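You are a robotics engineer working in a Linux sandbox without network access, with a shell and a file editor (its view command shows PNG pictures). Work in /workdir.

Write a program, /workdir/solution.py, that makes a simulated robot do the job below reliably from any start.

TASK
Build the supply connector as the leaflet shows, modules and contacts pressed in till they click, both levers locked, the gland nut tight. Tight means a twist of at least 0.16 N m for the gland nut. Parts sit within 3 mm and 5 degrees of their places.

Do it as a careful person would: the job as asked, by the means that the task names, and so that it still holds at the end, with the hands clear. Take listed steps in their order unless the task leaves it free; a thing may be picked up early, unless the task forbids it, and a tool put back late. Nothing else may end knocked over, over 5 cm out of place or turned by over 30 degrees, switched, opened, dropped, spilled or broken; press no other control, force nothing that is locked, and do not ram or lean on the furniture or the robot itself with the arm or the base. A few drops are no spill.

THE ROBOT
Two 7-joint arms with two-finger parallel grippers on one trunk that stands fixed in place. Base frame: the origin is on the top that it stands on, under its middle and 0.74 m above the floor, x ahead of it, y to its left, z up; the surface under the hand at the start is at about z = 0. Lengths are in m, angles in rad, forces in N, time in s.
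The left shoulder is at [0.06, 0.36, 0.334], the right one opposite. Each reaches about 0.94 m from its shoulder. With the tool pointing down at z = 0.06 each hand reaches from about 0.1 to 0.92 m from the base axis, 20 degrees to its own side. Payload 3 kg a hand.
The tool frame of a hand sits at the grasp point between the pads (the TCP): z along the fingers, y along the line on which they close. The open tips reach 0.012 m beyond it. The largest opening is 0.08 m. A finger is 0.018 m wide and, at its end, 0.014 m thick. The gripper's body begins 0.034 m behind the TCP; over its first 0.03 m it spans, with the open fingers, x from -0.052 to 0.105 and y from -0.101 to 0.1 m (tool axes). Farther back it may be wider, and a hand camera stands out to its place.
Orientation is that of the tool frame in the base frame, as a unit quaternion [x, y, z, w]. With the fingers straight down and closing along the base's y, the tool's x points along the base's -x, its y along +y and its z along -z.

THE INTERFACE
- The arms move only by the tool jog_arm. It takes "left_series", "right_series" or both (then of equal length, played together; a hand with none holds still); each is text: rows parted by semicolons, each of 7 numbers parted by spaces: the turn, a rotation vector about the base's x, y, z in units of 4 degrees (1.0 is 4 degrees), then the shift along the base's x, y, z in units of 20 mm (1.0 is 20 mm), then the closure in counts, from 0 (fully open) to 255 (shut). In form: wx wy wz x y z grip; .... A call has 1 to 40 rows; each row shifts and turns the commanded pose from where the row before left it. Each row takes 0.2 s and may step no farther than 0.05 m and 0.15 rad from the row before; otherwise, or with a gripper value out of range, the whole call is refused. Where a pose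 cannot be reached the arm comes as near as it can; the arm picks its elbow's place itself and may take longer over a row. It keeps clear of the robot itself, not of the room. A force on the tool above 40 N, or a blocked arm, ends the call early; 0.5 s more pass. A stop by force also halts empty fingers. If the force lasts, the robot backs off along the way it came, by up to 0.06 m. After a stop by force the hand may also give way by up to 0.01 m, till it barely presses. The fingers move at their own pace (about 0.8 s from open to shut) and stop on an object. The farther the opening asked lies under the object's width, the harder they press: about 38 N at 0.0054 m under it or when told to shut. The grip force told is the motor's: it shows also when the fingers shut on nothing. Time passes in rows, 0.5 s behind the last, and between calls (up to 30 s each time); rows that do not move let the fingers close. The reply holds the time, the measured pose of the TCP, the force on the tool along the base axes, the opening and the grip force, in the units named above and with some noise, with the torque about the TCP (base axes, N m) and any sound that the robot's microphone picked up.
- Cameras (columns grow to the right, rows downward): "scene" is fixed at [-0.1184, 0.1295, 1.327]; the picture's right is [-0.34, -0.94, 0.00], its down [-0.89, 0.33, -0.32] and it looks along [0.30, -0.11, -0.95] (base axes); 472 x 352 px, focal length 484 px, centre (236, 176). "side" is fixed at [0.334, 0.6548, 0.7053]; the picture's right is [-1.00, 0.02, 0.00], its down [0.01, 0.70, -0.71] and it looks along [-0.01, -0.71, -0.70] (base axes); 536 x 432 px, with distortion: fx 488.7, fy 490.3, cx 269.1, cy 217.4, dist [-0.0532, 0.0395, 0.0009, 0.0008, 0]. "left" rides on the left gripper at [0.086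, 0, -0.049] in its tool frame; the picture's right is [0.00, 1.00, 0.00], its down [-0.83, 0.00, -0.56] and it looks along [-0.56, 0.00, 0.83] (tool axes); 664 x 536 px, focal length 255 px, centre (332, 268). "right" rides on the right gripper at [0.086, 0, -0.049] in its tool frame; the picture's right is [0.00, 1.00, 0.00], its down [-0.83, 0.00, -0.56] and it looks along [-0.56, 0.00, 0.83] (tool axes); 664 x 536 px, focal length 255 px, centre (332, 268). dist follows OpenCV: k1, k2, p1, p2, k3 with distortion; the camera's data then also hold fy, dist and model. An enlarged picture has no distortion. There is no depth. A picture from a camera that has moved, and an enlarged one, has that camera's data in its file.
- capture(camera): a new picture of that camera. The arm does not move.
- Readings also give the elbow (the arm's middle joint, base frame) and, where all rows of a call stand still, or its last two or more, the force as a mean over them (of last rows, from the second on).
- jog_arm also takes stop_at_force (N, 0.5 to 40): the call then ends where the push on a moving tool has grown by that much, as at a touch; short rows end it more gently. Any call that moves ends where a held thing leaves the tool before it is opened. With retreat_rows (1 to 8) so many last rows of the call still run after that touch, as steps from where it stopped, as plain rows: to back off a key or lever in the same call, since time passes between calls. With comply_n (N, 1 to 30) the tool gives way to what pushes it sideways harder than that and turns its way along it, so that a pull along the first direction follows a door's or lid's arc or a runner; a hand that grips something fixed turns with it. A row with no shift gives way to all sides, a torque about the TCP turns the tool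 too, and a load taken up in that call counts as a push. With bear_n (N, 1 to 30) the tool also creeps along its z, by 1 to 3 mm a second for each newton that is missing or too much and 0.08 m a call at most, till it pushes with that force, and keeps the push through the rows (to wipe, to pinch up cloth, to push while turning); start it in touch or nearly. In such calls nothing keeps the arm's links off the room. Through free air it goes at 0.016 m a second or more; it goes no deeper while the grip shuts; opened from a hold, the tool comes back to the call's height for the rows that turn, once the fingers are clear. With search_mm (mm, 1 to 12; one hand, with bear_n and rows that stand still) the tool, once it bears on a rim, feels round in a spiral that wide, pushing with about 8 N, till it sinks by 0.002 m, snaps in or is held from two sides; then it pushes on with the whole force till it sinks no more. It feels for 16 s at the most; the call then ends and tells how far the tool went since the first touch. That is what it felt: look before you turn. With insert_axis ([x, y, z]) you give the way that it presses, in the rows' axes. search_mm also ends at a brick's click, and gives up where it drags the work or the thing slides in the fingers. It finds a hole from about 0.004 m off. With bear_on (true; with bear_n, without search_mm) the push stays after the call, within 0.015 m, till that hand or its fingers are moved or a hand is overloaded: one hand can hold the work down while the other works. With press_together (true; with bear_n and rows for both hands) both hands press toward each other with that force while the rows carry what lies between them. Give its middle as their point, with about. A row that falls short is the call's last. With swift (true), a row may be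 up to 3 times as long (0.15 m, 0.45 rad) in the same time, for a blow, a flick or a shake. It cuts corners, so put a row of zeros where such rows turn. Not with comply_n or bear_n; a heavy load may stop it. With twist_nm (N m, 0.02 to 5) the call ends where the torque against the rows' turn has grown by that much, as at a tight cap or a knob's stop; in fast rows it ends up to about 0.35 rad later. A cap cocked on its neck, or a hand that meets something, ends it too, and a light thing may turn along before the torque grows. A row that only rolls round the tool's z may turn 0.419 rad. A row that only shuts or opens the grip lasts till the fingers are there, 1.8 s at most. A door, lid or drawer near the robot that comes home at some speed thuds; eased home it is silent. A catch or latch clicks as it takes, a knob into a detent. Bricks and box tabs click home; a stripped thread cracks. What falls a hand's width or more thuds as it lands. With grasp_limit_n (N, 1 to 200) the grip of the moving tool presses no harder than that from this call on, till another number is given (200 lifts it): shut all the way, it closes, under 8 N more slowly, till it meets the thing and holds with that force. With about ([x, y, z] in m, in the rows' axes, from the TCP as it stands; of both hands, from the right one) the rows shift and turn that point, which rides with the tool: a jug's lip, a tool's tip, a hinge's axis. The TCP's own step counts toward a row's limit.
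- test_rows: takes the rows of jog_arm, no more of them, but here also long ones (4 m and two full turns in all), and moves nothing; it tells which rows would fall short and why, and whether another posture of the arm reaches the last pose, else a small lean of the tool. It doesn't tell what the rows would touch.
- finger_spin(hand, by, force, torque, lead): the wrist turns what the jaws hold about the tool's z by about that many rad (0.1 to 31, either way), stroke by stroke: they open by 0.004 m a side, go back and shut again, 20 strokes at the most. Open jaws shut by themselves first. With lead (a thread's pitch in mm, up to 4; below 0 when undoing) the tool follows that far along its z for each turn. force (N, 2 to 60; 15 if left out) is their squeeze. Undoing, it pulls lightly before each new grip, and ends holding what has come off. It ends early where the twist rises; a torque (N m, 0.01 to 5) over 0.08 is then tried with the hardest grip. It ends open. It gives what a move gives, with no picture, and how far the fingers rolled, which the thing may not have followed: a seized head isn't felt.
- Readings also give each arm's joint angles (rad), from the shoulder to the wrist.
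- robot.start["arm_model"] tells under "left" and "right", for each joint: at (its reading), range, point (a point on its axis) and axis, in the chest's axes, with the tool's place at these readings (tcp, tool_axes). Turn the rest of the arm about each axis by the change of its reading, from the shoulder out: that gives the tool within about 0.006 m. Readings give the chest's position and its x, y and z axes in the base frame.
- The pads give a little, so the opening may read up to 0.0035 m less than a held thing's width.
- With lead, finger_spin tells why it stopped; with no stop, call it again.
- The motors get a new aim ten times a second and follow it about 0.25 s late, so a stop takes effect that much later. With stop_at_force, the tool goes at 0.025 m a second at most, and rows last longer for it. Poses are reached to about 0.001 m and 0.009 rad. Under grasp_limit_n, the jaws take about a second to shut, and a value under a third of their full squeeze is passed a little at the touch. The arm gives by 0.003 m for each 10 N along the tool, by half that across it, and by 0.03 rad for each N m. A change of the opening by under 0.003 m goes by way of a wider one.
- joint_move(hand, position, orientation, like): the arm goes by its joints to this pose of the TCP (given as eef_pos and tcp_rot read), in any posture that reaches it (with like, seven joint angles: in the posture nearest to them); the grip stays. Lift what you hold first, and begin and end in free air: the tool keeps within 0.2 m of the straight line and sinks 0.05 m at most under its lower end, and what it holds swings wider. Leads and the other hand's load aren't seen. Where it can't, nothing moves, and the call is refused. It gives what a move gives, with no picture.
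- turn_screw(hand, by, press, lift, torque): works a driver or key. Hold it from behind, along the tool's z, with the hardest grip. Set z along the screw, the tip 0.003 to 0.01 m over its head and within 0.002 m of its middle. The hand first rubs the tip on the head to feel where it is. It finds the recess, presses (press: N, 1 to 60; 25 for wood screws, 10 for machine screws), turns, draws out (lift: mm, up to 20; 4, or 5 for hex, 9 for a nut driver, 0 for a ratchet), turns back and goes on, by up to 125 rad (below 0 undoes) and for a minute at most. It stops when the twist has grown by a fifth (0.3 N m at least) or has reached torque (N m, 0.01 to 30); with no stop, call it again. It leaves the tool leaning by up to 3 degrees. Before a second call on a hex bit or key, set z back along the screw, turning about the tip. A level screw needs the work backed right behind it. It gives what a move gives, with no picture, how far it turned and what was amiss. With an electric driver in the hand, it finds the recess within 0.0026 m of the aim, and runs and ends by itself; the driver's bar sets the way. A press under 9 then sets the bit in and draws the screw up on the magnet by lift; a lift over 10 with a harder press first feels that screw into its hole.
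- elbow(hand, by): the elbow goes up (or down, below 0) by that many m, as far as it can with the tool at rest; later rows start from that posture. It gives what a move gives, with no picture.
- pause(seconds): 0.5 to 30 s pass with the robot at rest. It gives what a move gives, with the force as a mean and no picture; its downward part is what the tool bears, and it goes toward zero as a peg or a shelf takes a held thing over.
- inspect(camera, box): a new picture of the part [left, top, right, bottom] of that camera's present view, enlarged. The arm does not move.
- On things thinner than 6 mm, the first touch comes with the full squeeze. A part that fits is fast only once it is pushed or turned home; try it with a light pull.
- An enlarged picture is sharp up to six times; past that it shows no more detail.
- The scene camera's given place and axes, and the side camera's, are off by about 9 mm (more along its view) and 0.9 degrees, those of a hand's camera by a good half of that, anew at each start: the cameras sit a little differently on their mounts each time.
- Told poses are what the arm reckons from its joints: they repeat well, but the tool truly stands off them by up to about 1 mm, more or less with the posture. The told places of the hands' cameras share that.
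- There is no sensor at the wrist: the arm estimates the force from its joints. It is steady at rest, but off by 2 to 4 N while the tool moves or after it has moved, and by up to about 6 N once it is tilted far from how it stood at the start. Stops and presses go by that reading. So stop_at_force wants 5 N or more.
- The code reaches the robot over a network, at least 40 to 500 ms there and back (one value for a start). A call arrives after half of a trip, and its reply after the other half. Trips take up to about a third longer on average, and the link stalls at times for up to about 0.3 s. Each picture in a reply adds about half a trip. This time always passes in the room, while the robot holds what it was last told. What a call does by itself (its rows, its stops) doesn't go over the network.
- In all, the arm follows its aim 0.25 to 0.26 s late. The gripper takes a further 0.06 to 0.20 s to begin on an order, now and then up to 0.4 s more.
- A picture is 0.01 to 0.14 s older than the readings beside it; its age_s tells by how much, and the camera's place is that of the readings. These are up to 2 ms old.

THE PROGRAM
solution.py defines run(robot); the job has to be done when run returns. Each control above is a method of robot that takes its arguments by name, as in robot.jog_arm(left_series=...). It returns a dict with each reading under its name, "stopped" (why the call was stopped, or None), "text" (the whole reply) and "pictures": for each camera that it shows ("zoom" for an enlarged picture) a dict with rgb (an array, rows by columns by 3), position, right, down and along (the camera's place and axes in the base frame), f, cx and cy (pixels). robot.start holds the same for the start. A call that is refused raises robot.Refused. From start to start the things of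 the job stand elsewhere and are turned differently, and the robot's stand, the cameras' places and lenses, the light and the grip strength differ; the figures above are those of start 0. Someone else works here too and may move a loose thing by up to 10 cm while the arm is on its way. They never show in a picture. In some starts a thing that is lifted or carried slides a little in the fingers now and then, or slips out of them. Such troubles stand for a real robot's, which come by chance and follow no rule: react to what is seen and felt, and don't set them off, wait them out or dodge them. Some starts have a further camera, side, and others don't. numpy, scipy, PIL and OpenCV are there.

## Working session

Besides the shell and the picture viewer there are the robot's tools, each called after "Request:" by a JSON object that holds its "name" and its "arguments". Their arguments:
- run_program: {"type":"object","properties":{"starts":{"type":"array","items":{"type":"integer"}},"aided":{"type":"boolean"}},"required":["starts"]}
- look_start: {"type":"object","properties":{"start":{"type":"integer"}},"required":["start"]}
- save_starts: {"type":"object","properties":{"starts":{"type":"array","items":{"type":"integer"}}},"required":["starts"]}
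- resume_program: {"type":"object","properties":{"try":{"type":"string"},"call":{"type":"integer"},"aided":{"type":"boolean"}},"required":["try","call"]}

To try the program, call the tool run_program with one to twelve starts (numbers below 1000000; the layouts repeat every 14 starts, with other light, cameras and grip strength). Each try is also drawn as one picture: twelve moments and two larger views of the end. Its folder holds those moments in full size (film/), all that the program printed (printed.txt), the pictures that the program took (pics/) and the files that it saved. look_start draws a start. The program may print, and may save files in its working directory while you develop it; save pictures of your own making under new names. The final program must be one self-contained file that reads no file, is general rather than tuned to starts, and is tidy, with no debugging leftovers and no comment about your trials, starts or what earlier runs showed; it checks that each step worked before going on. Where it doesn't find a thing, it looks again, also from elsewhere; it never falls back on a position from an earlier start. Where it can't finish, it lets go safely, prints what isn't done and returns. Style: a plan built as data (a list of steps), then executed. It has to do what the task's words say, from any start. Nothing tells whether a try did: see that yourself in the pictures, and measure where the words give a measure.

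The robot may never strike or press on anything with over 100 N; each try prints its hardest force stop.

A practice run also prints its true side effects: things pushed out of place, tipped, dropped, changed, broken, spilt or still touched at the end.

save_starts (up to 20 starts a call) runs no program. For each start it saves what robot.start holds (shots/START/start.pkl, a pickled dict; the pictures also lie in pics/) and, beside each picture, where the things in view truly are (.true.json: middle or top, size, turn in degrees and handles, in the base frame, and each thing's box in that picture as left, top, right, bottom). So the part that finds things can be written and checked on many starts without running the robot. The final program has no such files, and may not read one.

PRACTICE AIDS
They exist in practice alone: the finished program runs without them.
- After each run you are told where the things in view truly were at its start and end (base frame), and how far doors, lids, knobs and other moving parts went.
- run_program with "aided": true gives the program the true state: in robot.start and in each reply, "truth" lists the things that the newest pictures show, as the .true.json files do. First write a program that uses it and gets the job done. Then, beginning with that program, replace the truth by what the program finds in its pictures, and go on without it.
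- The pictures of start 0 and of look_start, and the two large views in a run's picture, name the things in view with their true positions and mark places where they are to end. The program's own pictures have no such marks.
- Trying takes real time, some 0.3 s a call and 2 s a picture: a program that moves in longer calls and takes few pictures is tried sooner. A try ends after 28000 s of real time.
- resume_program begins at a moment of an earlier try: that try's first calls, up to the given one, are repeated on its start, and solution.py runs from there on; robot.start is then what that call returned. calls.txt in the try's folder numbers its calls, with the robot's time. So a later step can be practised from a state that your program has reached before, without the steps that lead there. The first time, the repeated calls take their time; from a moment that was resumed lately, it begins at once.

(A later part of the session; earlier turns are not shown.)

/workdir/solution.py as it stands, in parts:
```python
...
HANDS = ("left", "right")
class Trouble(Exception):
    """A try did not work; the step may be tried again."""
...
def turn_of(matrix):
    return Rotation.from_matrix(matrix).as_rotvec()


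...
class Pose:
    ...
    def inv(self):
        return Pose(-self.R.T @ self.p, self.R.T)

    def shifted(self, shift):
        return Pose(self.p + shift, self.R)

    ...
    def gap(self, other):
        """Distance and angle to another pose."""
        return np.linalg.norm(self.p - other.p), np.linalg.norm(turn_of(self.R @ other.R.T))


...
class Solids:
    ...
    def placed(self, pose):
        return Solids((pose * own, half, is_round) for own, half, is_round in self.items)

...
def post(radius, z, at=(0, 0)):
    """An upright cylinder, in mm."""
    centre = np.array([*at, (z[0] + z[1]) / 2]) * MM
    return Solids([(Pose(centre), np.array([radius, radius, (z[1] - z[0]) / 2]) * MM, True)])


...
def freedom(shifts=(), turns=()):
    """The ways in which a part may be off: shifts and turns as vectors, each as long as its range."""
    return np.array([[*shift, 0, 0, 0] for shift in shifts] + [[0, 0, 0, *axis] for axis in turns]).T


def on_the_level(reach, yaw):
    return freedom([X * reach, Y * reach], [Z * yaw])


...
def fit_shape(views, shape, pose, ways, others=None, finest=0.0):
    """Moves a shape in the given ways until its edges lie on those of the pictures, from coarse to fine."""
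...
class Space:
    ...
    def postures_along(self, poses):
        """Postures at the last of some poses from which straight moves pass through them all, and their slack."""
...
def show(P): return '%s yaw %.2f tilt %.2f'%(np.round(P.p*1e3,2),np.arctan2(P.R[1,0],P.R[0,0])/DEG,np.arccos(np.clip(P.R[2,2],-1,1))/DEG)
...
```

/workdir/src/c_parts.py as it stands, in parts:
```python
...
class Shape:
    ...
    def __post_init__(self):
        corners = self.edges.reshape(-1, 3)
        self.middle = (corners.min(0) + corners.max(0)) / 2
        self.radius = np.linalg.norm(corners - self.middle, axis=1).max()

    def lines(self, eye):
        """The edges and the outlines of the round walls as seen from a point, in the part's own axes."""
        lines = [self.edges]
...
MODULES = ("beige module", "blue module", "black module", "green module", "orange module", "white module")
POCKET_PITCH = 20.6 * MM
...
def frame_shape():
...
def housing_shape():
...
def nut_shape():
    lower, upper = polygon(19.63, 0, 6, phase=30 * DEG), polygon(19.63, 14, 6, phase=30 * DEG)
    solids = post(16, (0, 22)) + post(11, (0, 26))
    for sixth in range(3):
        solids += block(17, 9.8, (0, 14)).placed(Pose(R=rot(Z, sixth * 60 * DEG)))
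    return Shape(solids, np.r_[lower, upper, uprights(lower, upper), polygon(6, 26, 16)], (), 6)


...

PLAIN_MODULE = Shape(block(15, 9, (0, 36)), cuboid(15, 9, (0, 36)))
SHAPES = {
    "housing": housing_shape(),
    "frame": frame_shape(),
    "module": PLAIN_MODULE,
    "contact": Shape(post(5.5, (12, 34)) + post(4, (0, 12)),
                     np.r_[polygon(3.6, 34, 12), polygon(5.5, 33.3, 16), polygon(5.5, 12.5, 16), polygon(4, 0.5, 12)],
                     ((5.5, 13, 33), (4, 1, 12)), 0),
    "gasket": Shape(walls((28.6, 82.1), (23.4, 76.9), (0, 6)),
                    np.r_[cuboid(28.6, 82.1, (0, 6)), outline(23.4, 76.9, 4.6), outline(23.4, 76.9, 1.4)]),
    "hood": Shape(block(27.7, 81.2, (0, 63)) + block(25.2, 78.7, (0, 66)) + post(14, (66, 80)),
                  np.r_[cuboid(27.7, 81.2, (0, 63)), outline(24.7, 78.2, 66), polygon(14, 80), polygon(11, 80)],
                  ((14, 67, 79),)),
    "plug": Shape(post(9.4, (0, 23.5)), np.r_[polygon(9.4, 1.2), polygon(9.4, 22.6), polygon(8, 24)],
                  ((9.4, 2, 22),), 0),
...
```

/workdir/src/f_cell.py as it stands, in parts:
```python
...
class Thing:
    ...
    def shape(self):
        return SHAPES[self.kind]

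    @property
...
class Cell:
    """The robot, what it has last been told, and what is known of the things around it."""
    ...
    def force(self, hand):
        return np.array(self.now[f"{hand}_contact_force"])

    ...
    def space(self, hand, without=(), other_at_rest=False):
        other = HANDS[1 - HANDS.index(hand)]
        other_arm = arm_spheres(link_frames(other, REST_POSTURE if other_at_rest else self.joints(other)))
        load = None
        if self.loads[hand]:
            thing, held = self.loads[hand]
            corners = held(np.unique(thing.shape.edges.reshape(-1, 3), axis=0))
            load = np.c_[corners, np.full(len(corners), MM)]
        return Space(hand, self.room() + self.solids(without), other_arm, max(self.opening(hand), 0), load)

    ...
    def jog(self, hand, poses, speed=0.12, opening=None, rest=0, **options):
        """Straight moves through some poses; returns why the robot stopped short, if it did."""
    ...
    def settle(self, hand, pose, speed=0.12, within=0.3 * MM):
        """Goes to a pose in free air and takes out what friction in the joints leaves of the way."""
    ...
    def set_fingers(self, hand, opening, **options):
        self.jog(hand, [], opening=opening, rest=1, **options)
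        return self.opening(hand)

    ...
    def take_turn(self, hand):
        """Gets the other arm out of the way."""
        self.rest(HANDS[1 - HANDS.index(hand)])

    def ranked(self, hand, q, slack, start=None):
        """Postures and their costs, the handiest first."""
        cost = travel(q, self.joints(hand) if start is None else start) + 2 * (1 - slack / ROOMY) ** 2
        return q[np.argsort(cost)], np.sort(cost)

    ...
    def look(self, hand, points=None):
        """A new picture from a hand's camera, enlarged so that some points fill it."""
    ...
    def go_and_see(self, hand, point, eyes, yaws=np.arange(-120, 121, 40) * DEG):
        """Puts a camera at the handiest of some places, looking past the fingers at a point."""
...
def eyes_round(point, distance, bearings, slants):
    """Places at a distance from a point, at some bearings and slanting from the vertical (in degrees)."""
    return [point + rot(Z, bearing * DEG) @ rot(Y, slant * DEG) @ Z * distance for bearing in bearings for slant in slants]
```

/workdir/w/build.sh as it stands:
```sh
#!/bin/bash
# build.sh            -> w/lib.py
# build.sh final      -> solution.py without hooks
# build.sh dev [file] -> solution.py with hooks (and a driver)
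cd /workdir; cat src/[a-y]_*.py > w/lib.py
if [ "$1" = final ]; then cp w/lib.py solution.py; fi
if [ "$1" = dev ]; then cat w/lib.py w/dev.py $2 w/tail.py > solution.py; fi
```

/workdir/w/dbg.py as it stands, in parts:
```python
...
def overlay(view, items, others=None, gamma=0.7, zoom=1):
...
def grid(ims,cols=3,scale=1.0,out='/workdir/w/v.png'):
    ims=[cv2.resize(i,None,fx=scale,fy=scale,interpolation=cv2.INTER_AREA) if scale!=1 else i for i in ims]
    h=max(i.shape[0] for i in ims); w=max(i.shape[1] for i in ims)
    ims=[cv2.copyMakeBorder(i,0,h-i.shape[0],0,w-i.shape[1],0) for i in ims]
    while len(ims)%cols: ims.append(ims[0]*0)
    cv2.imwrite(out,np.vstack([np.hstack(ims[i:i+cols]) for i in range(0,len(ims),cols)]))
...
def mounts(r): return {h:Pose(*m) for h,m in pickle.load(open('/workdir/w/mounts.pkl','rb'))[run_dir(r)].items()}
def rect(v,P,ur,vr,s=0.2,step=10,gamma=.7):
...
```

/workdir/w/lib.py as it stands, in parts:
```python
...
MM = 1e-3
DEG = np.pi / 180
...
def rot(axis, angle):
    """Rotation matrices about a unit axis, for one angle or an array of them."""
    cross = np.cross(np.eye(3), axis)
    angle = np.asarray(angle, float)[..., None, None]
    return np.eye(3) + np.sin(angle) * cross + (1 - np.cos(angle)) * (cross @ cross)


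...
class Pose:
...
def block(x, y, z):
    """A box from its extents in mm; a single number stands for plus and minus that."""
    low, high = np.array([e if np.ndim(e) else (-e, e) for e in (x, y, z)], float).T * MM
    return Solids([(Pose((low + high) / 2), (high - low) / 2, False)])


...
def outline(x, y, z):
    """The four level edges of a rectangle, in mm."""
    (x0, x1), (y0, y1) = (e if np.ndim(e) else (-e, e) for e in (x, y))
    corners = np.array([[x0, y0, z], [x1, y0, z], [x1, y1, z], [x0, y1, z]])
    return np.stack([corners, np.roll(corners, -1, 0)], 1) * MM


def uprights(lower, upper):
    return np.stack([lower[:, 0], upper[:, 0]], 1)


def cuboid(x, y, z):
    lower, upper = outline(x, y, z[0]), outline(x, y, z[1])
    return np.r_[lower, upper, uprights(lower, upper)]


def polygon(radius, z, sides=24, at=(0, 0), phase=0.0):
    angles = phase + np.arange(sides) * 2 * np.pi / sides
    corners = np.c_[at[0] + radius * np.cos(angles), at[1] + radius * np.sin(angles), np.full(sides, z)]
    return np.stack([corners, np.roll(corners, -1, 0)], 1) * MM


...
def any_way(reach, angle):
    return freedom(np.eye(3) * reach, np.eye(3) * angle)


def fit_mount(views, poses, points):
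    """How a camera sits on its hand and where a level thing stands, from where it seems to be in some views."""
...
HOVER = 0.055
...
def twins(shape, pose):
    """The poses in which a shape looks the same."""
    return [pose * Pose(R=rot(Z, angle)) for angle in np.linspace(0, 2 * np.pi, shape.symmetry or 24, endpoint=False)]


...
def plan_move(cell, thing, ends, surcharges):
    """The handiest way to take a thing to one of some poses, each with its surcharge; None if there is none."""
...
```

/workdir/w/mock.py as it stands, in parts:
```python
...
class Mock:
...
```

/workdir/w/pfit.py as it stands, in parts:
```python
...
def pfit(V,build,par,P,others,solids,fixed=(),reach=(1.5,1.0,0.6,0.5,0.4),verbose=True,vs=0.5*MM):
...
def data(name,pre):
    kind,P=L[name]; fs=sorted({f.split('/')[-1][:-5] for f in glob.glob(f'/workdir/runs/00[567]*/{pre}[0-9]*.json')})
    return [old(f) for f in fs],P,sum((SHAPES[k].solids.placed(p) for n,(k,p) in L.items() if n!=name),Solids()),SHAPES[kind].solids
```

View /workdir/w/v.png

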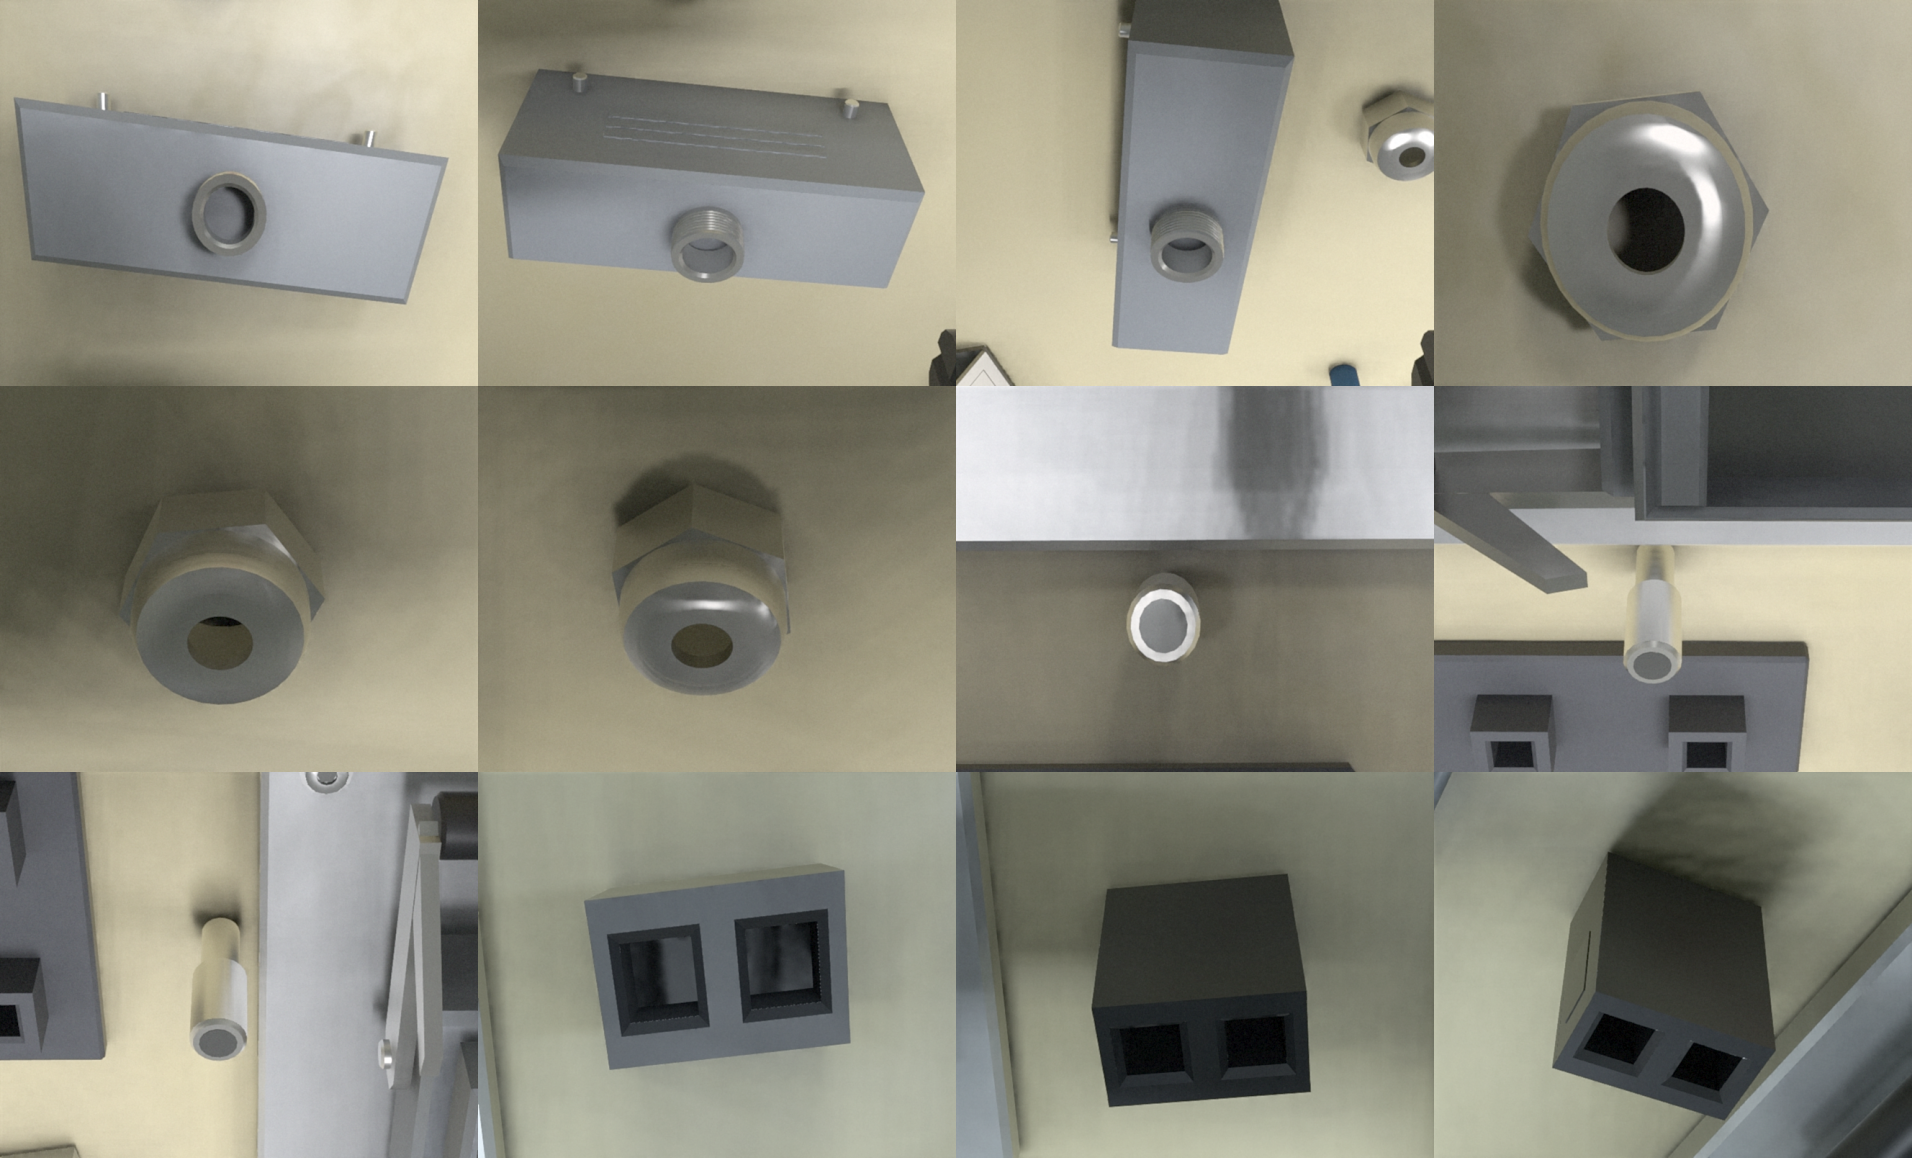

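```bash
cd /workdir/w && cat > t9.py <<'EOF'
from pfit import *
ims=[]
def go(name,pre,build,par,show=(0,1),fixed=(),solids=None):
    V,P,o,s=data(name,pre); print(name,end=': '); S,Ps=pfit(V,build,par,P,o,solids or s,fixed)
    for i in show: ims.append(overlay(V[i],[(S,Ps[i])],o))
def blk(off,a,b,z): return np.concatenate([cuboid(15,9,(0,36))]+[np.r_[outline((x-a,x+a),a,36),outline((x-b,x+b),b,z)] for x in (-off,off)]),()
go('black module','black',blk,dict(off=7.3,a=5.7,b=4.3,z=34.6),(0,1),solids=block(15,9,(0,33)))
def contact(r,t,c,z1,r2,z2,rb): return np.r_[polygon(t,34,12),polygon(r,z1,16),polygon(c,34,16),polygon(r,z2,16),polygon(rb,0.3,12)],((r,14,33),(r2,1.5,12))
go('contact','contact',contact,dict(r=5.5,t=3.6,c=4.7,z1=33.2,r2=4,z2=12.5,rb=3.6),(1,2))
def nut(R,hz,ri,h,r,z,r2):
    lo,up=polygon(R,0,6,phase=30*DEG),polygon(R,hz,6,phase=30*DEG); return np.r_[lo,up,uprights(lo,up),polygon(ri,h,16),polygon(r2,z)],((r,14,21),)
go('nut','nut',nut,dict(R=19.6,hz=13,ri=5.8,h=26,r=16,z=22,r2=15),(0,1,2,3))
def pin(x,y,z,r): return Pose([x*MM,y*MM,z*MM],rot(Y,90*DEG))(polygon(r,0,10))
def hood(a,b,z,ta,tb,h,r,ri,top,py,pz,pr,rb,bz): return np.concatenate([cuboid(a,b,(0,z)),outline(ta,tb,h),polygon(r,top),polygon(ri,top),polygon(rb,bz)]+[pin(i*35,j*py,pz,pr) for i in(-1,1) for j in(-1,1)]),((r,67,79),)
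V,P,o,s=data('hood','hood')
for v in V[1:2]: ims.append(rect(v,P*Pose([.035,0,0],np.array([Y,Z,X]).T),(-85,85),(-10,100),.26));ims.append(rect(v,P*Pose([-.035,0,0],np.array([Y,Z,X]).T),(-85,85),(-10,100),.26))
go('hood','hood',hood,dict(a=27.7,b=81.2,z=63,ta=24.7,tb=78.2,h=66,r=14,ri=11,top=80,py=60,pz=10,pr=3,rb=9.8,bz=78.7),(0,1))
grid(ims,4,.72)
EOF
python t9.py
```

```text
black module: off=7.50(0.03) a=5.46(0.02) b=4.24(0.03) z=34.84(0.07) | share 0.74 mean view shift [-0.    0.    0.51] sd [0.35 0.67 0.21]
contact: r=5.54(0.03) t=3.65(0.05) c=4.88(0.04) z1=33.04(0.12) r2=4.03(0.12) z2=13.68(0.26) rb=3.77(0.15) | share 0.63 mean view shift [ 0.   -0.   -0.07] sd [0.16 0.09 0.08]
nut: R=19.61(0.04) hz=14.04(0.14) ri=5.96(0.04) h=26.04(0.15) r=16.59(0.10) z=24.49(0.13) r2=15.24(0.03) | share 0.69 mean view shift [-0.    0.   -0.05] sd [0.1  0.15 0.19]
hood: a=27.70(0.06) b=81.20(0.11) z=62.62(0.20) ta=24.74(0.05) tb=78.25(0.12) h=65.82(0.19) r=13.89(0.08) ri=10.97(0.09) top=79.84(0.20) py=60.04(0.42) pz=9.52(0.45) pr=2.92(0.39) rb=9.69(0.13) bz=78.52(0.39) | share 0.78 mean view shift [ 0.   -0.    0.05] sd [0.14 0.15 0.08]
```

View /workdir/w/v.png

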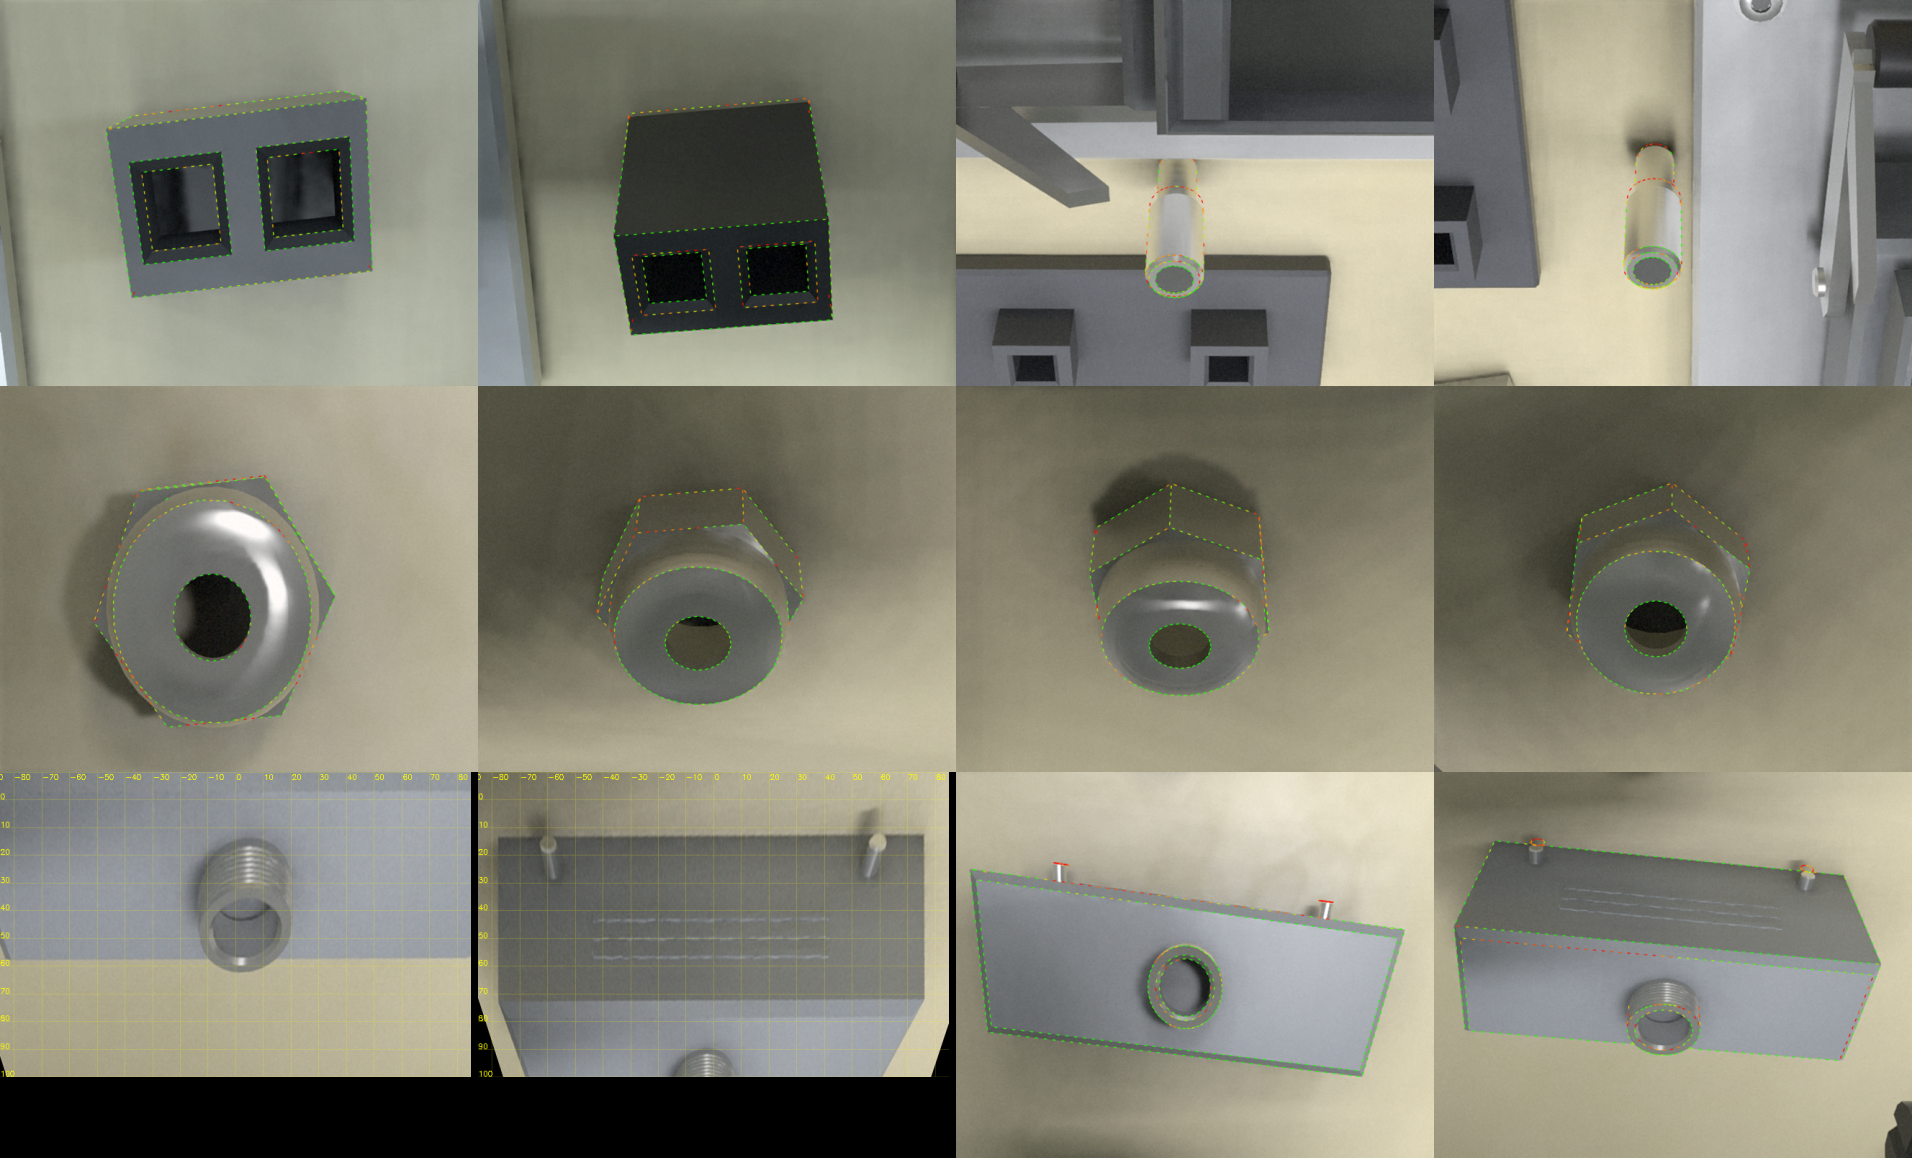

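```bash
cd /workdir && python - <<'EOF'
p='src/c_parts.py'; s=open(p).read()
s=s.replace('''    solids = post(16, (0, 22)) + post(11, (0, 26))''','''    solids = post(16.4, (0, 22)) + post(14.5, (0, 25)) + post(11, (0, 26))''')
s=s.replace('''    return Shape(solids, np.r_[lower, upper, uprights(lower, upper), polygon(6, 26, 16)], (), 6)''','''    edges = np.r_[lower, upper, uprights(lower, upper), polygon(15.2, 24.5), polygon(6, 26, 16)]
    return Shape(solids, edges, ((16.6, 14, 21),), 6)


def hood_shape():
    solids = block(27.7, 81.2, (0, 62.6)) + block(25.2, 78.7, (0, 66)) + post(13.9, (66, 80))
    solids += block(35, (57, 63), (13, 19)) + block(35, (-63, -57), (13, 19))
    edges = np.r_[cuboid(27.7, 81.2, (0, 62.8)), outline(24.7, 78.2, 66), polygon(13.9, 80), polygon(11, 80)]
    return Shape(solids, edges, ((13.9, 67, 79),))''')
a=s.index('PLAIN_MODULE ='); b=s.index('    "gasket": Shape')
s=s[:a]+'''SHAPES = {
    "housing": housing_shape(),
    "frame": frame_shape(),
    "module": Shape(block(15, 9, (0, 36)), cuboid(15, 9, (0, 36))),
    "black module": Shape(block(15, 9, (0, 36)), np.r_[cuboid(15, 9, (0, 36)), outline((2, 13), 5.5, 36),
                                                        outline((-13, -2), 5.5, 36)]),
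    "contact": Shape(post(5.5, (14, 33.4)) + post(4, (0, 34)),
                     np.r_[polygon(3.65, 34, 12), polygon(5.5, 33.1, 16), polygon(5.5, 14, 16), polygon(3.8, 0.3, 12)],
                     ((5.5, 14, 33), (4, 1, 14)), 0),
'''+s[b:]
a=s.index('    "hood": Shape'); b=s.index('    "plug": Shape')
s=s[:a]+'    "hood": hood_shape(),\n'+s[b:]
open(p,'w').write(s)
p='src/f_cell.py'; s=open(p).read()
s=s.replace("        return SHAPES[self.kind]\n","        return SHAPES.get(self.name, SHAPES[self.kind])\n")
s=s.replace('''            corners = held(np.unique(thing.shape.edges.reshape(-1, 3), axis=0))
            load = np.c_[corners, np.full(len(corners), MM)]
''','''            load = np.c_[held(thing.shape.skin), np.zeros(len(thing.shape.skin))]
''')
open(p,'w').write(s)
p='src/c_parts.py'; s=open(p).read()
s=s.replace('''        self.radius = np.linalg.norm(corners - self.middle, axis=1).max()
''','''        self.radius = np.linalg.norm(corners - self.middle, axis=1).max()
        points = np.concatenate([np.linspace(a, b, int(np.linalg.norm(b - a) / 0.015) + 2) for a, b in self.edges])
        self.skin = points[np.unique(np.round(points / (8 * MM)), axis=0, return_index=True)[1]]
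''')
open(p,'w').write(s)
EOF
cat > src/g_survey.py <<'EOF'


# ------------------------------------------------------------------ survey

def calibrate(cell, hand):
    """Finds how a camera sits on its hand from three looks at the housing."""
    housing = cell.things["housing"]
    corners = housing.pose(cuboid(65, 140, (0, 50)))
    point = housing.pose([0, 0, 0.03])
    others = cell.solids([housing])
    views, poses = [], []
    for yaw in np.array([-60, 0, 60]) * (1 if hand == "right" else -1):
        cell.go_and_see(hand, point, eyes_round(point, 0.21, 180 + yaw + np.array([-20, 0, 20]), (20, 30)),
                        (yaw + np.array([-30, -15, 0, 15, 30])) * DEG)
        view = cell.look(hand, corners)
        ways = freedom(np.eye(3) * 18 * MM, [Z * 2.5 * DEG])
        fit = fit_shape([view], housing.shape, housing.pose, ways, others, 2 * MM, 4)
        fit = fit_shape([view], housing.shape, fit.pose, any_way(3 * MM, 1.5 * DEG), others)
        views.append(view)
        poses.append(fit.pose)
    mount, pose, error = fit_mount(views, poses, np.r_[outline(40, 100, 8)[:, 0], outline(23, 77, 48)[:, 0]])
    print("calib", hand, mount.p * 1e3, turn_of(mount.R) / DEG, show(pose), error * 1e3)
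    if error > 1.2 * MM:
        raise Trouble(f"the looks of the {hand} camera at the housing do not agree")
    cell.mounts[hand], housing.pose = mount, pose
EOF
cat > src/i_skills.py <<'EOF'


# ---------------------------------------------------------------- handling

@dataclass
class Fitting:
    """How a kind of part goes in. Heights count from its seat, in mm."""
    clear: float        # where it is free of everything
    mouth: float        # where it first meets its guide
    guided: float       # where it may be let go at the latest
    force: float        # how hard it is pressed home, in N
    clicks: bool = False


FITTINGS = {
    "frame": Fitting(40, 9, 3, 8),
    "module": Fitting(52, 15, 7, 25, True),
    "contact": Fitting(45, 14, 6, 25, True),
    "gasket": Fitting(80, 13, 7, 8),
    "hood": Fitting(75, 7, 0, 10),
    "plug": Fitting(40, 14, 5, 10),
    "nut": Fitting(45, 12, 12, 5),
}


def box_round(thing, margin, pose=None):
    """Corners of a box that holds a thing with a margin."""
    points = (pose or thing.pose)(thing.shape.skin)
    return (points[:, None] + margin * np.r_[np.eye(3), -np.eye(3)]).reshape(-1, 3)


def look_at_loose(cell, hand, thing):
    """Measures where a thing on the bench stands, from where the hand is."""
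    view = cell.look(hand, box_round(thing, 12 * MM))
    others = cell.solids([thing])
    fit = fit_shape([view], thing.shape, thing.pose, on_the_level(6 * MM, 10 * DEG), others, guesses=2)
    print("loose", thing.name, show(fit.pose), "moved", (fit.pose.p - thing.pose.p) * 1e3, fit.share, fit.amount)
    return fit


def look_in_hand(cell, hand):
    """Measures how the held part sits in the fingers."""
    thing, held = cell.loads[hand]
    tool = cell.tool(hand)
    view = cell.look(hand, box_round(thing, 8 * MM, tool * held))
    others = cell.solids()
    slides = freedom(tool.R.T * np.array([[5], [1], [5]]) * MM, [tool.R[:, 1] * 7 * DEG])
    fit = fit_shape([view], thing.shape, tool * held, slides, others, guesses=2)
    fit = fit_shape([view], thing.shape, fit.pose, any_way(0.7 * MM, 0.7 * DEG), others, guesses=0)
    now = tool.inv() * fit.pose
    print("held", thing.name, "moved", (now(thing.shape.middle) - held(thing.shape.middle)) * 1e3, turn_of(now.R @ held.R.T) / DEG, fit.share, fit.amount)
    cell.loads[hand] = thing, now


def take(cell, thing, move):
    hand = move.hand
    cell.take_turn(hand)
    cell.set_fingers(hand, move.opening)
    cell.go(hand, move.postures)
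    thing.pose = move.start
    thing.pose = look_at_loose(cell, hand, thing).pose
    grip = thing.pose * move.grasp.tool
    cell.settle(hand, grip.shifted(Z * HOVER * 0.7), within=0.6 * MM)
    stopped = cell.jog(hand, [grip], 0.025, stop_at_force=8)
    if stopped:
        raise Trouble(f"the fingers met something on their way to the {thing.name}")
    width = cell.set_fingers(hand, 0)
    print("gripped", width * 1e3, cell.tool(hand).gap(grip))
    cell.loads[hand] = thing, cell.tool(hand).inv() * thing.pose
    cell.jog(hand, [grip.shifted(Z * HOVER)], 0.08)
    look_in_hand(cell, hand)


def carry(cell, hand, end, height):
    """Brings the held part to some height above a pose."""
    thing, held = cell.loads[hand]
    tool = end * held.inv()
    q, _ = cell.ranked(hand, *cell.space(hand).postures_along([tool, tool.shifted(Z * height)]))
    if not len(q):
        raise Trouble(f"the {hand} arm cannot bring the {thing.name} there")
    cell.go(hand, q)


def look_at_host(cell, hand, host):
    """Measures where the thing stands that the held part goes into."""
    thing, held = cell.loads[hand]
    view = cell.look(hand, box_round(host, 3 * MM))
    others = cell.solids([host]) + thing.shape.solids.placed(cell.tool(hand) * held)
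    ways = freedom([X * 2 * MM, Y * 2 * MM, Z * 0.7 * MM], [Z * DEG])
    fit = fit_shape([view], host.shape, host.pose, ways, others)
    print("host", host.name, show(fit.pose), "moved", (fit.pose.p - host.pose.p) * 1e3, fit.share, fit.amount)
    return fit.pose


def nearest_twin(shape, pose, near):
    return min(twins(shape, pose), key=lambda twin: twin.gap(near)[1])


def fit_part(cell, name, host_name, seat):
    thing, host = cell.things[name], cell.things[host_name]
    fitting = FITTINGS[thing.kind]
    lifts = np.unique(np.linspace(0, fitting.guided, 4)) * MM
    ends = [twin.shifted(Z * lift) for twin in twins(thing.shape, host.pose * seat) for lift in lifts]
    move = plan_move(cell, thing, ends, np.resize(lifts, len(ends)) / (8 * MM))
    print("move", name, move.hand, show(move.grasp.tool), move.grasp.cost, move.opening, show(move.end))
    hand = move.hand
    take(cell, thing, move)
    carry(cell, hand, move.end, fitting.clear * MM)
    lift = move.end.p[2] - (host.pose * seat).p[2]
    seat = Pose(seat.p, host.pose.R.T @ move.end.R)
    for height in (fitting.mouth + 12, fitting.mouth + 3):
        look_in_hand(cell, hand)
        host_pose = look_at_host(cell, hand, host)
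        home = host_pose * seat * cell.loads[hand][1].inv()
        cell.settle(hand, home.shifted(Z * height * MM), 0.06)
    print("F0", cell.force(hand))
    stopped = cell.jog(hand, [home.shifted(Z * (lift - 2 * MM)).shifted(cell.aims[hand].p - home.p - Z * height * MM)], 0.01, stop_at_force=8)
    print("in", stopped, (cell.tool(hand).p - home.p) * 1e3, cell.force(hand))
    if fitting.clicks and lift < MM:
        for n in (12, 18, 25):
            cell.jog(hand, [], rest=6, bear_n=n)
            print("bear", n, (cell.tool(hand).p - home.p) * 1e3, cell.force(hand))
    cell.aims[hand] = cell.tool(hand)
    cell.set_fingers(hand, move.grasp.width + 6 * MM)
    cell.loads[hand] = None
    thing.pose, thing.fitted = host_pose * seat, True
    cell.jog(hand, [cell.aims[hand].shifted(Z * 0.06)], 0.08)
    view = cell.look(hand, box_round(thing, 12 * MM))
    fit = fit_shape([view], thing.shape, thing.pose, freedom([X * MM, Y * MM, Z * 8 * MM], [Z * DEG]), cell.solids([thing]), guesses=2)
    print("seated", name, show(fit.pose), (fit.pose.p - thing.pose.p) * 1e3, fit.share)
EOF
cat > w/e3.py <<'EOF'

def from_truth(cell,robot):
    LAY=pickle.load(open('/workdir/w/layouts.pkl','rb'))
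    for k,L in LAY.items():
        c=[t['centre'] for t in robot.start['truth'] if t['name']=='connector leaflet'][0]
        a,p,R=L['leaflet']
        if np.linalg.norm((p+R@[.0965,0,0]-c)[:2])<.003: break
    print('layout',k)
    for n,(a,p,R) in L.items(): cell.things[n]=Thing(n,a,Pose(p,R))
    cell.surveyed=True

def run(robot):
    cell=Cell(robot)
    for h in HANDS:
        t=cell.tool(h); cell.jog(h,[Pose([*t.p[:2],max(t.p[2],0.36)],t.R)],0.2)
    from_truth(cell,robot)
    for h in HANDS: calibrate(cell,h)
    fit_part(cell,'frame','housing',Pose([0,0,.040]))
    for i,m in enumerate(MODULES[:3]): fit_part(cell,m,'frame',Pose([0,(2.5-i)*POCKET_PITCH,.003]))
EOF
w/build.sh dev w/e3.py; mkdir -p /tmp/m; cd /tmp/m; cat > /tmp/m/mk.py <<'EOF'
import sys,time; sys.path.insert(0,'/workdir'); sys.path.insert(0,'/workdir/w')
import solution as S, mock
S.calibrate=lambda c,h:None
t=time.time(); S.run(mock.Mock(int(sys.argv[1]))); print(time.time()-t)
EOF
python mk.py 0; grep -v '^[0-9 ]' calls.log | head -60
```

```text
7.306720018386841
layout 0
move frame right [ 0.  0. 25.] yaw -90.00 tilt 180.00 0.12 0.0546 [255.  20.  40.] yaw 0.00 tilt 0.00
loose frame [367.76  82.07   0.  ] yaw 11.00 tilt 0.00 moved [0. 0. 0.] 0.0 293.4285892224532
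gripped 0.0 (np.float64(2.0000000019310127e-07), np.float64(4.100599409706435e-16))
held frame moved [ 0. -0.  0.] [-0.  0. -0.] 0.0 210.2353810467883
held frame moved [-0.  0.  0.] [0. 0. 0.] 0.0 210.23538104678863
host housing [255.  20.   0.] yaw 0.00 tilt 0.00 moved [0. 0. 0.] 0.0 226.04703234987056
held frame moved [-0.  0.  0.] [ 0. -0.  0.] 0.0 210.23538104678858
host housing [255.  20.   0.] yaw 0.00 tilt 0.00 moved [0. 0. 0.] 0.0 246.22766899756056
F0 [0 0 0]
in None [ 0.  0. -2.] [0 0 0]
seated frame [255.  20.  40.] yaw 0.00 tilt 0.00 [0. 0. 0.] 0.0
move beige module right [ 0.   0.  30.5] yaw -90.00 tilt 180.00 0.0 0.046 [255.   71.5  43. ] yaw 0.00 tilt 0.00
loose beige module [371. 259.   0.] yaw -75.00 tilt 0.00 moved [0. 0. 0.] 0.0 136.96359913278954
gripped 0.0 (np.float64(1.2950288782773939e-15), np.float64(3.6012683607690885e-16))
held beige module moved [ 0.  0. -0.] [ 0. -0.  0.] 0.0 79.35677723019674
held beige module moved [ 0. -0.  0.] [0. 0. 0.] 0.0 79.35677723019747
host frame [255.  20.  40.] yaw 0.00 tilt 0.00 moved [0. 0. 0.] 0.0 277.36598760182676
held beige module moved [ 0.  0. -0.] [0. 0. 0.] 0.0 79.35677723019745
host frame [255.  20.  40.] yaw 0.00 tilt 0.00 moved [0. 0. 0.] 0.0 254.30436934045315
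F0 [0 0 0]
in None [-0.     -0.     -2.0004] [0 0 0]
bear 12 [-0.     -0.     -2.0004] [0 0 0]
bear 18 [-0.     -0.     -2.0004] [0 0 0]
bear 25 [-0.     -0.     -2.0004] [0 0 0]
seated beige module [255.   71.5  43. ] yaw 0.00 tilt 0.00 [0. 0. 0.] 0.0
move blue module left [ 0.   0.  30.5] yaw -90.00 tilt 180.00 0.0 0.046 [255.   50.9  43. ] yaw 180.00 tilt 0.00
loose blue module [131. -84.   0.] yaw 52.00 tilt 0.00 moved [0. 0. 0.] 0.0 141.6893070356638
gripped 0.0 (np.float64(3.008819936060893e-14), np.float64(6.9118556054676165e-15))
held blue module moved [ 0. -0.  0.] [-0.  0.  0.] 0.0 78.69480734826064
held blue module moved [0. 0. 0.] [ 0. -0. -0.] 0.0 79.35677723021536
host frame [255.  20.  40.] yaw 0.00 tilt 0.00 moved [0. 0. 0.] 0.0 152.54966016364568
held blue module moved [-0. -0.  0.] [0. 0. 0.] 0.0 50.486278624912146
host frame [255.  20.  40.] yaw 0.00 tilt 0.00 moved [0. 0. 0.] 0.0 116.1589513802861
F0 [0 0 0]
in None [ 0.      0.     -2.0004] [0 0 0]
bear 12 [ 0.     -0.     -2.0004] [0 0 0]
bear 18 [ 0.     -0.     -2.0004] [0 0 0]
bear 25 [ 0.     -0.     -2.0004] [0 0 0]
seated blue module [255.   50.9  43. ] yaw 180.00 tilt 0.00 [0. 0. 0.] 0.0
move black module right [ 0.   0.  30.5] yaw 90.00 tilt 180.00 0.0 0.046 [255.   30.3  43. ] yaw 180.00 tilt 0.00
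loose black module [263. 190.   0.] yaw 96.00 tilt 0.00 moved [0. 0. 0.] 0.0 204.84072990928462
gripped 0.0 (np.float64(3.5760557644884744e-16), np.float64(1.4721692603411287e-16))
held black module moved [0. 0. 0.] [ 0. -0.  0.] 0.0 79.65762928036085
held black module moved [-0.  0.  0.] [-0. -0.  0.] 0.0 79.35677723019747
host frame [255.  20.  40.] yaw 0.00 tilt 0.00 moved [0. 0. 0.] 0.0 256.8081255962766
held black module moved [0. 0. 0.] [0. 0. 0.] 0.0 79.35677723019751
host frame [255.  20.  40.] yaw 0.00 tilt 0.00 moved [0. 0. 0.] 0.0 231.37500865410837
F0 [0 0 0]
in None [ 0.      0.     -2.0004] [0 0 0]
bear 12 [ 0.      0.     -2.0004] [0 0 0]
bear 18 [ 0.      0.     -2.0004] [0 0 0]
bear 25 [ 0.      0.     -2.0004] [0 0 0]
seated black module [255.   30.3  43. ] yaw 180.00 tilt 0.00 [0. 0. 0.] 0.0
END
```

Request:
{"name": "run_program", "arguments": {"starts": [0], "aided": true}}

```text
start 0: the program ran to its end; ended at 221 s after 132 calls; force stops 0; side effects: none; picture: runs/018_start0/film.png
truly, at the start (base frame, m): module frame middle [0.367, 0.086, 0.009], turned -79.0 degrees; red gasket middle [0.216, -0.255, 0.013], turned -95.0 degrees; connector hood middle [0.449, -0.334, 0.04], turned -97.0 degrees; blue gland plug middle [0.35, -0.139, 0.012], turned -155.0 degrees; beige signal module middle [0.371, 0.259, 0.018], turned 15.0 degrees; blue air module middle [0.131, -0.084, 0.018], turned -38.0 degrees; black power module middle [0.263, 0.19, 0.018], turned 6.0 degrees; green data module middle [0.234, 0.285, 0.022], turned 26.0 degrees; orange motor module middle [0.039, 0.22, 0.018], turned -63.0 degrees; white coax module middle [0.446, 0.172, 0.018], turned -126.0 degrees; power contact middle [0.323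, -0.054, 0.017], turned 4.0 degrees; power contact middle [0.062, -0.139, 0.017], turned 33.0 degrees; gland nut middle [0.349, -0.339, 0.013], turned -115.0 degrees; connector leaflet middle [0.624, 0.056, 0.133], turned -77.0 degrees; contact rack middle [0.37, -0.065, 0.009], turned -90.0 degrees
truly, at the end (base frame, m): module frame middle [0.256, 0.024, 0.049], turned -90.0 degrees; red gasket middle [0.216, -0.255, 0.013], turned -95.0 degrees; connector hood middle [0.449, -0.334, 0.04], turned -97.0 degrees; blue gland plug middle [0.35, -0.139, 0.012], turned -155.0 degrees; beige signal module middle [0.256, 0.072, 0.061], turned 90.0 degrees; blue air module middle [0.256, 0.051, 0.061], turned 90.0 degrees; black power module middle [0.256, 0.03, 0.061], turned 90.0 degrees; green data module middle [0.234, 0.285, 0.022], turned 26.0 degrees; orange motor module middle [0.039, 0.22, 0.018], turned -63.0 degrees; white coax module middle [0.446, 0.172, 0.018], turned -126.0 degrees; power contact middle [0.323, -0.054, 0.017], turned 4.0 degrees; power contact middle [0.062, -0.139, 0.017], turned 33.0 degrees; gland nut middle [0.349, -0.339, 0.013], turned -115.0 degrees; left locking lever middle [0.255, 0.123, 0.027], turned to 48.0 degrees (shut 0.0, open 48.0); right locking lever middle [0.255, -0.083, 0.027], turned to 48.0 degrees (shut 0.0, open 48.0); contact rack middle [0.37, -0.065, 0.009], turned -90.0 degrees
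truly, parts that move: left locking lever turns from 0 (shut) to 48 (open) degrees: 48 at the start, 48 to 48 on the way, 48 at the end; right locking lever turns from 0 (shut) to 48 (open) degrees: 48 at the start, 48 to 48 on the way, 48 at the end
```

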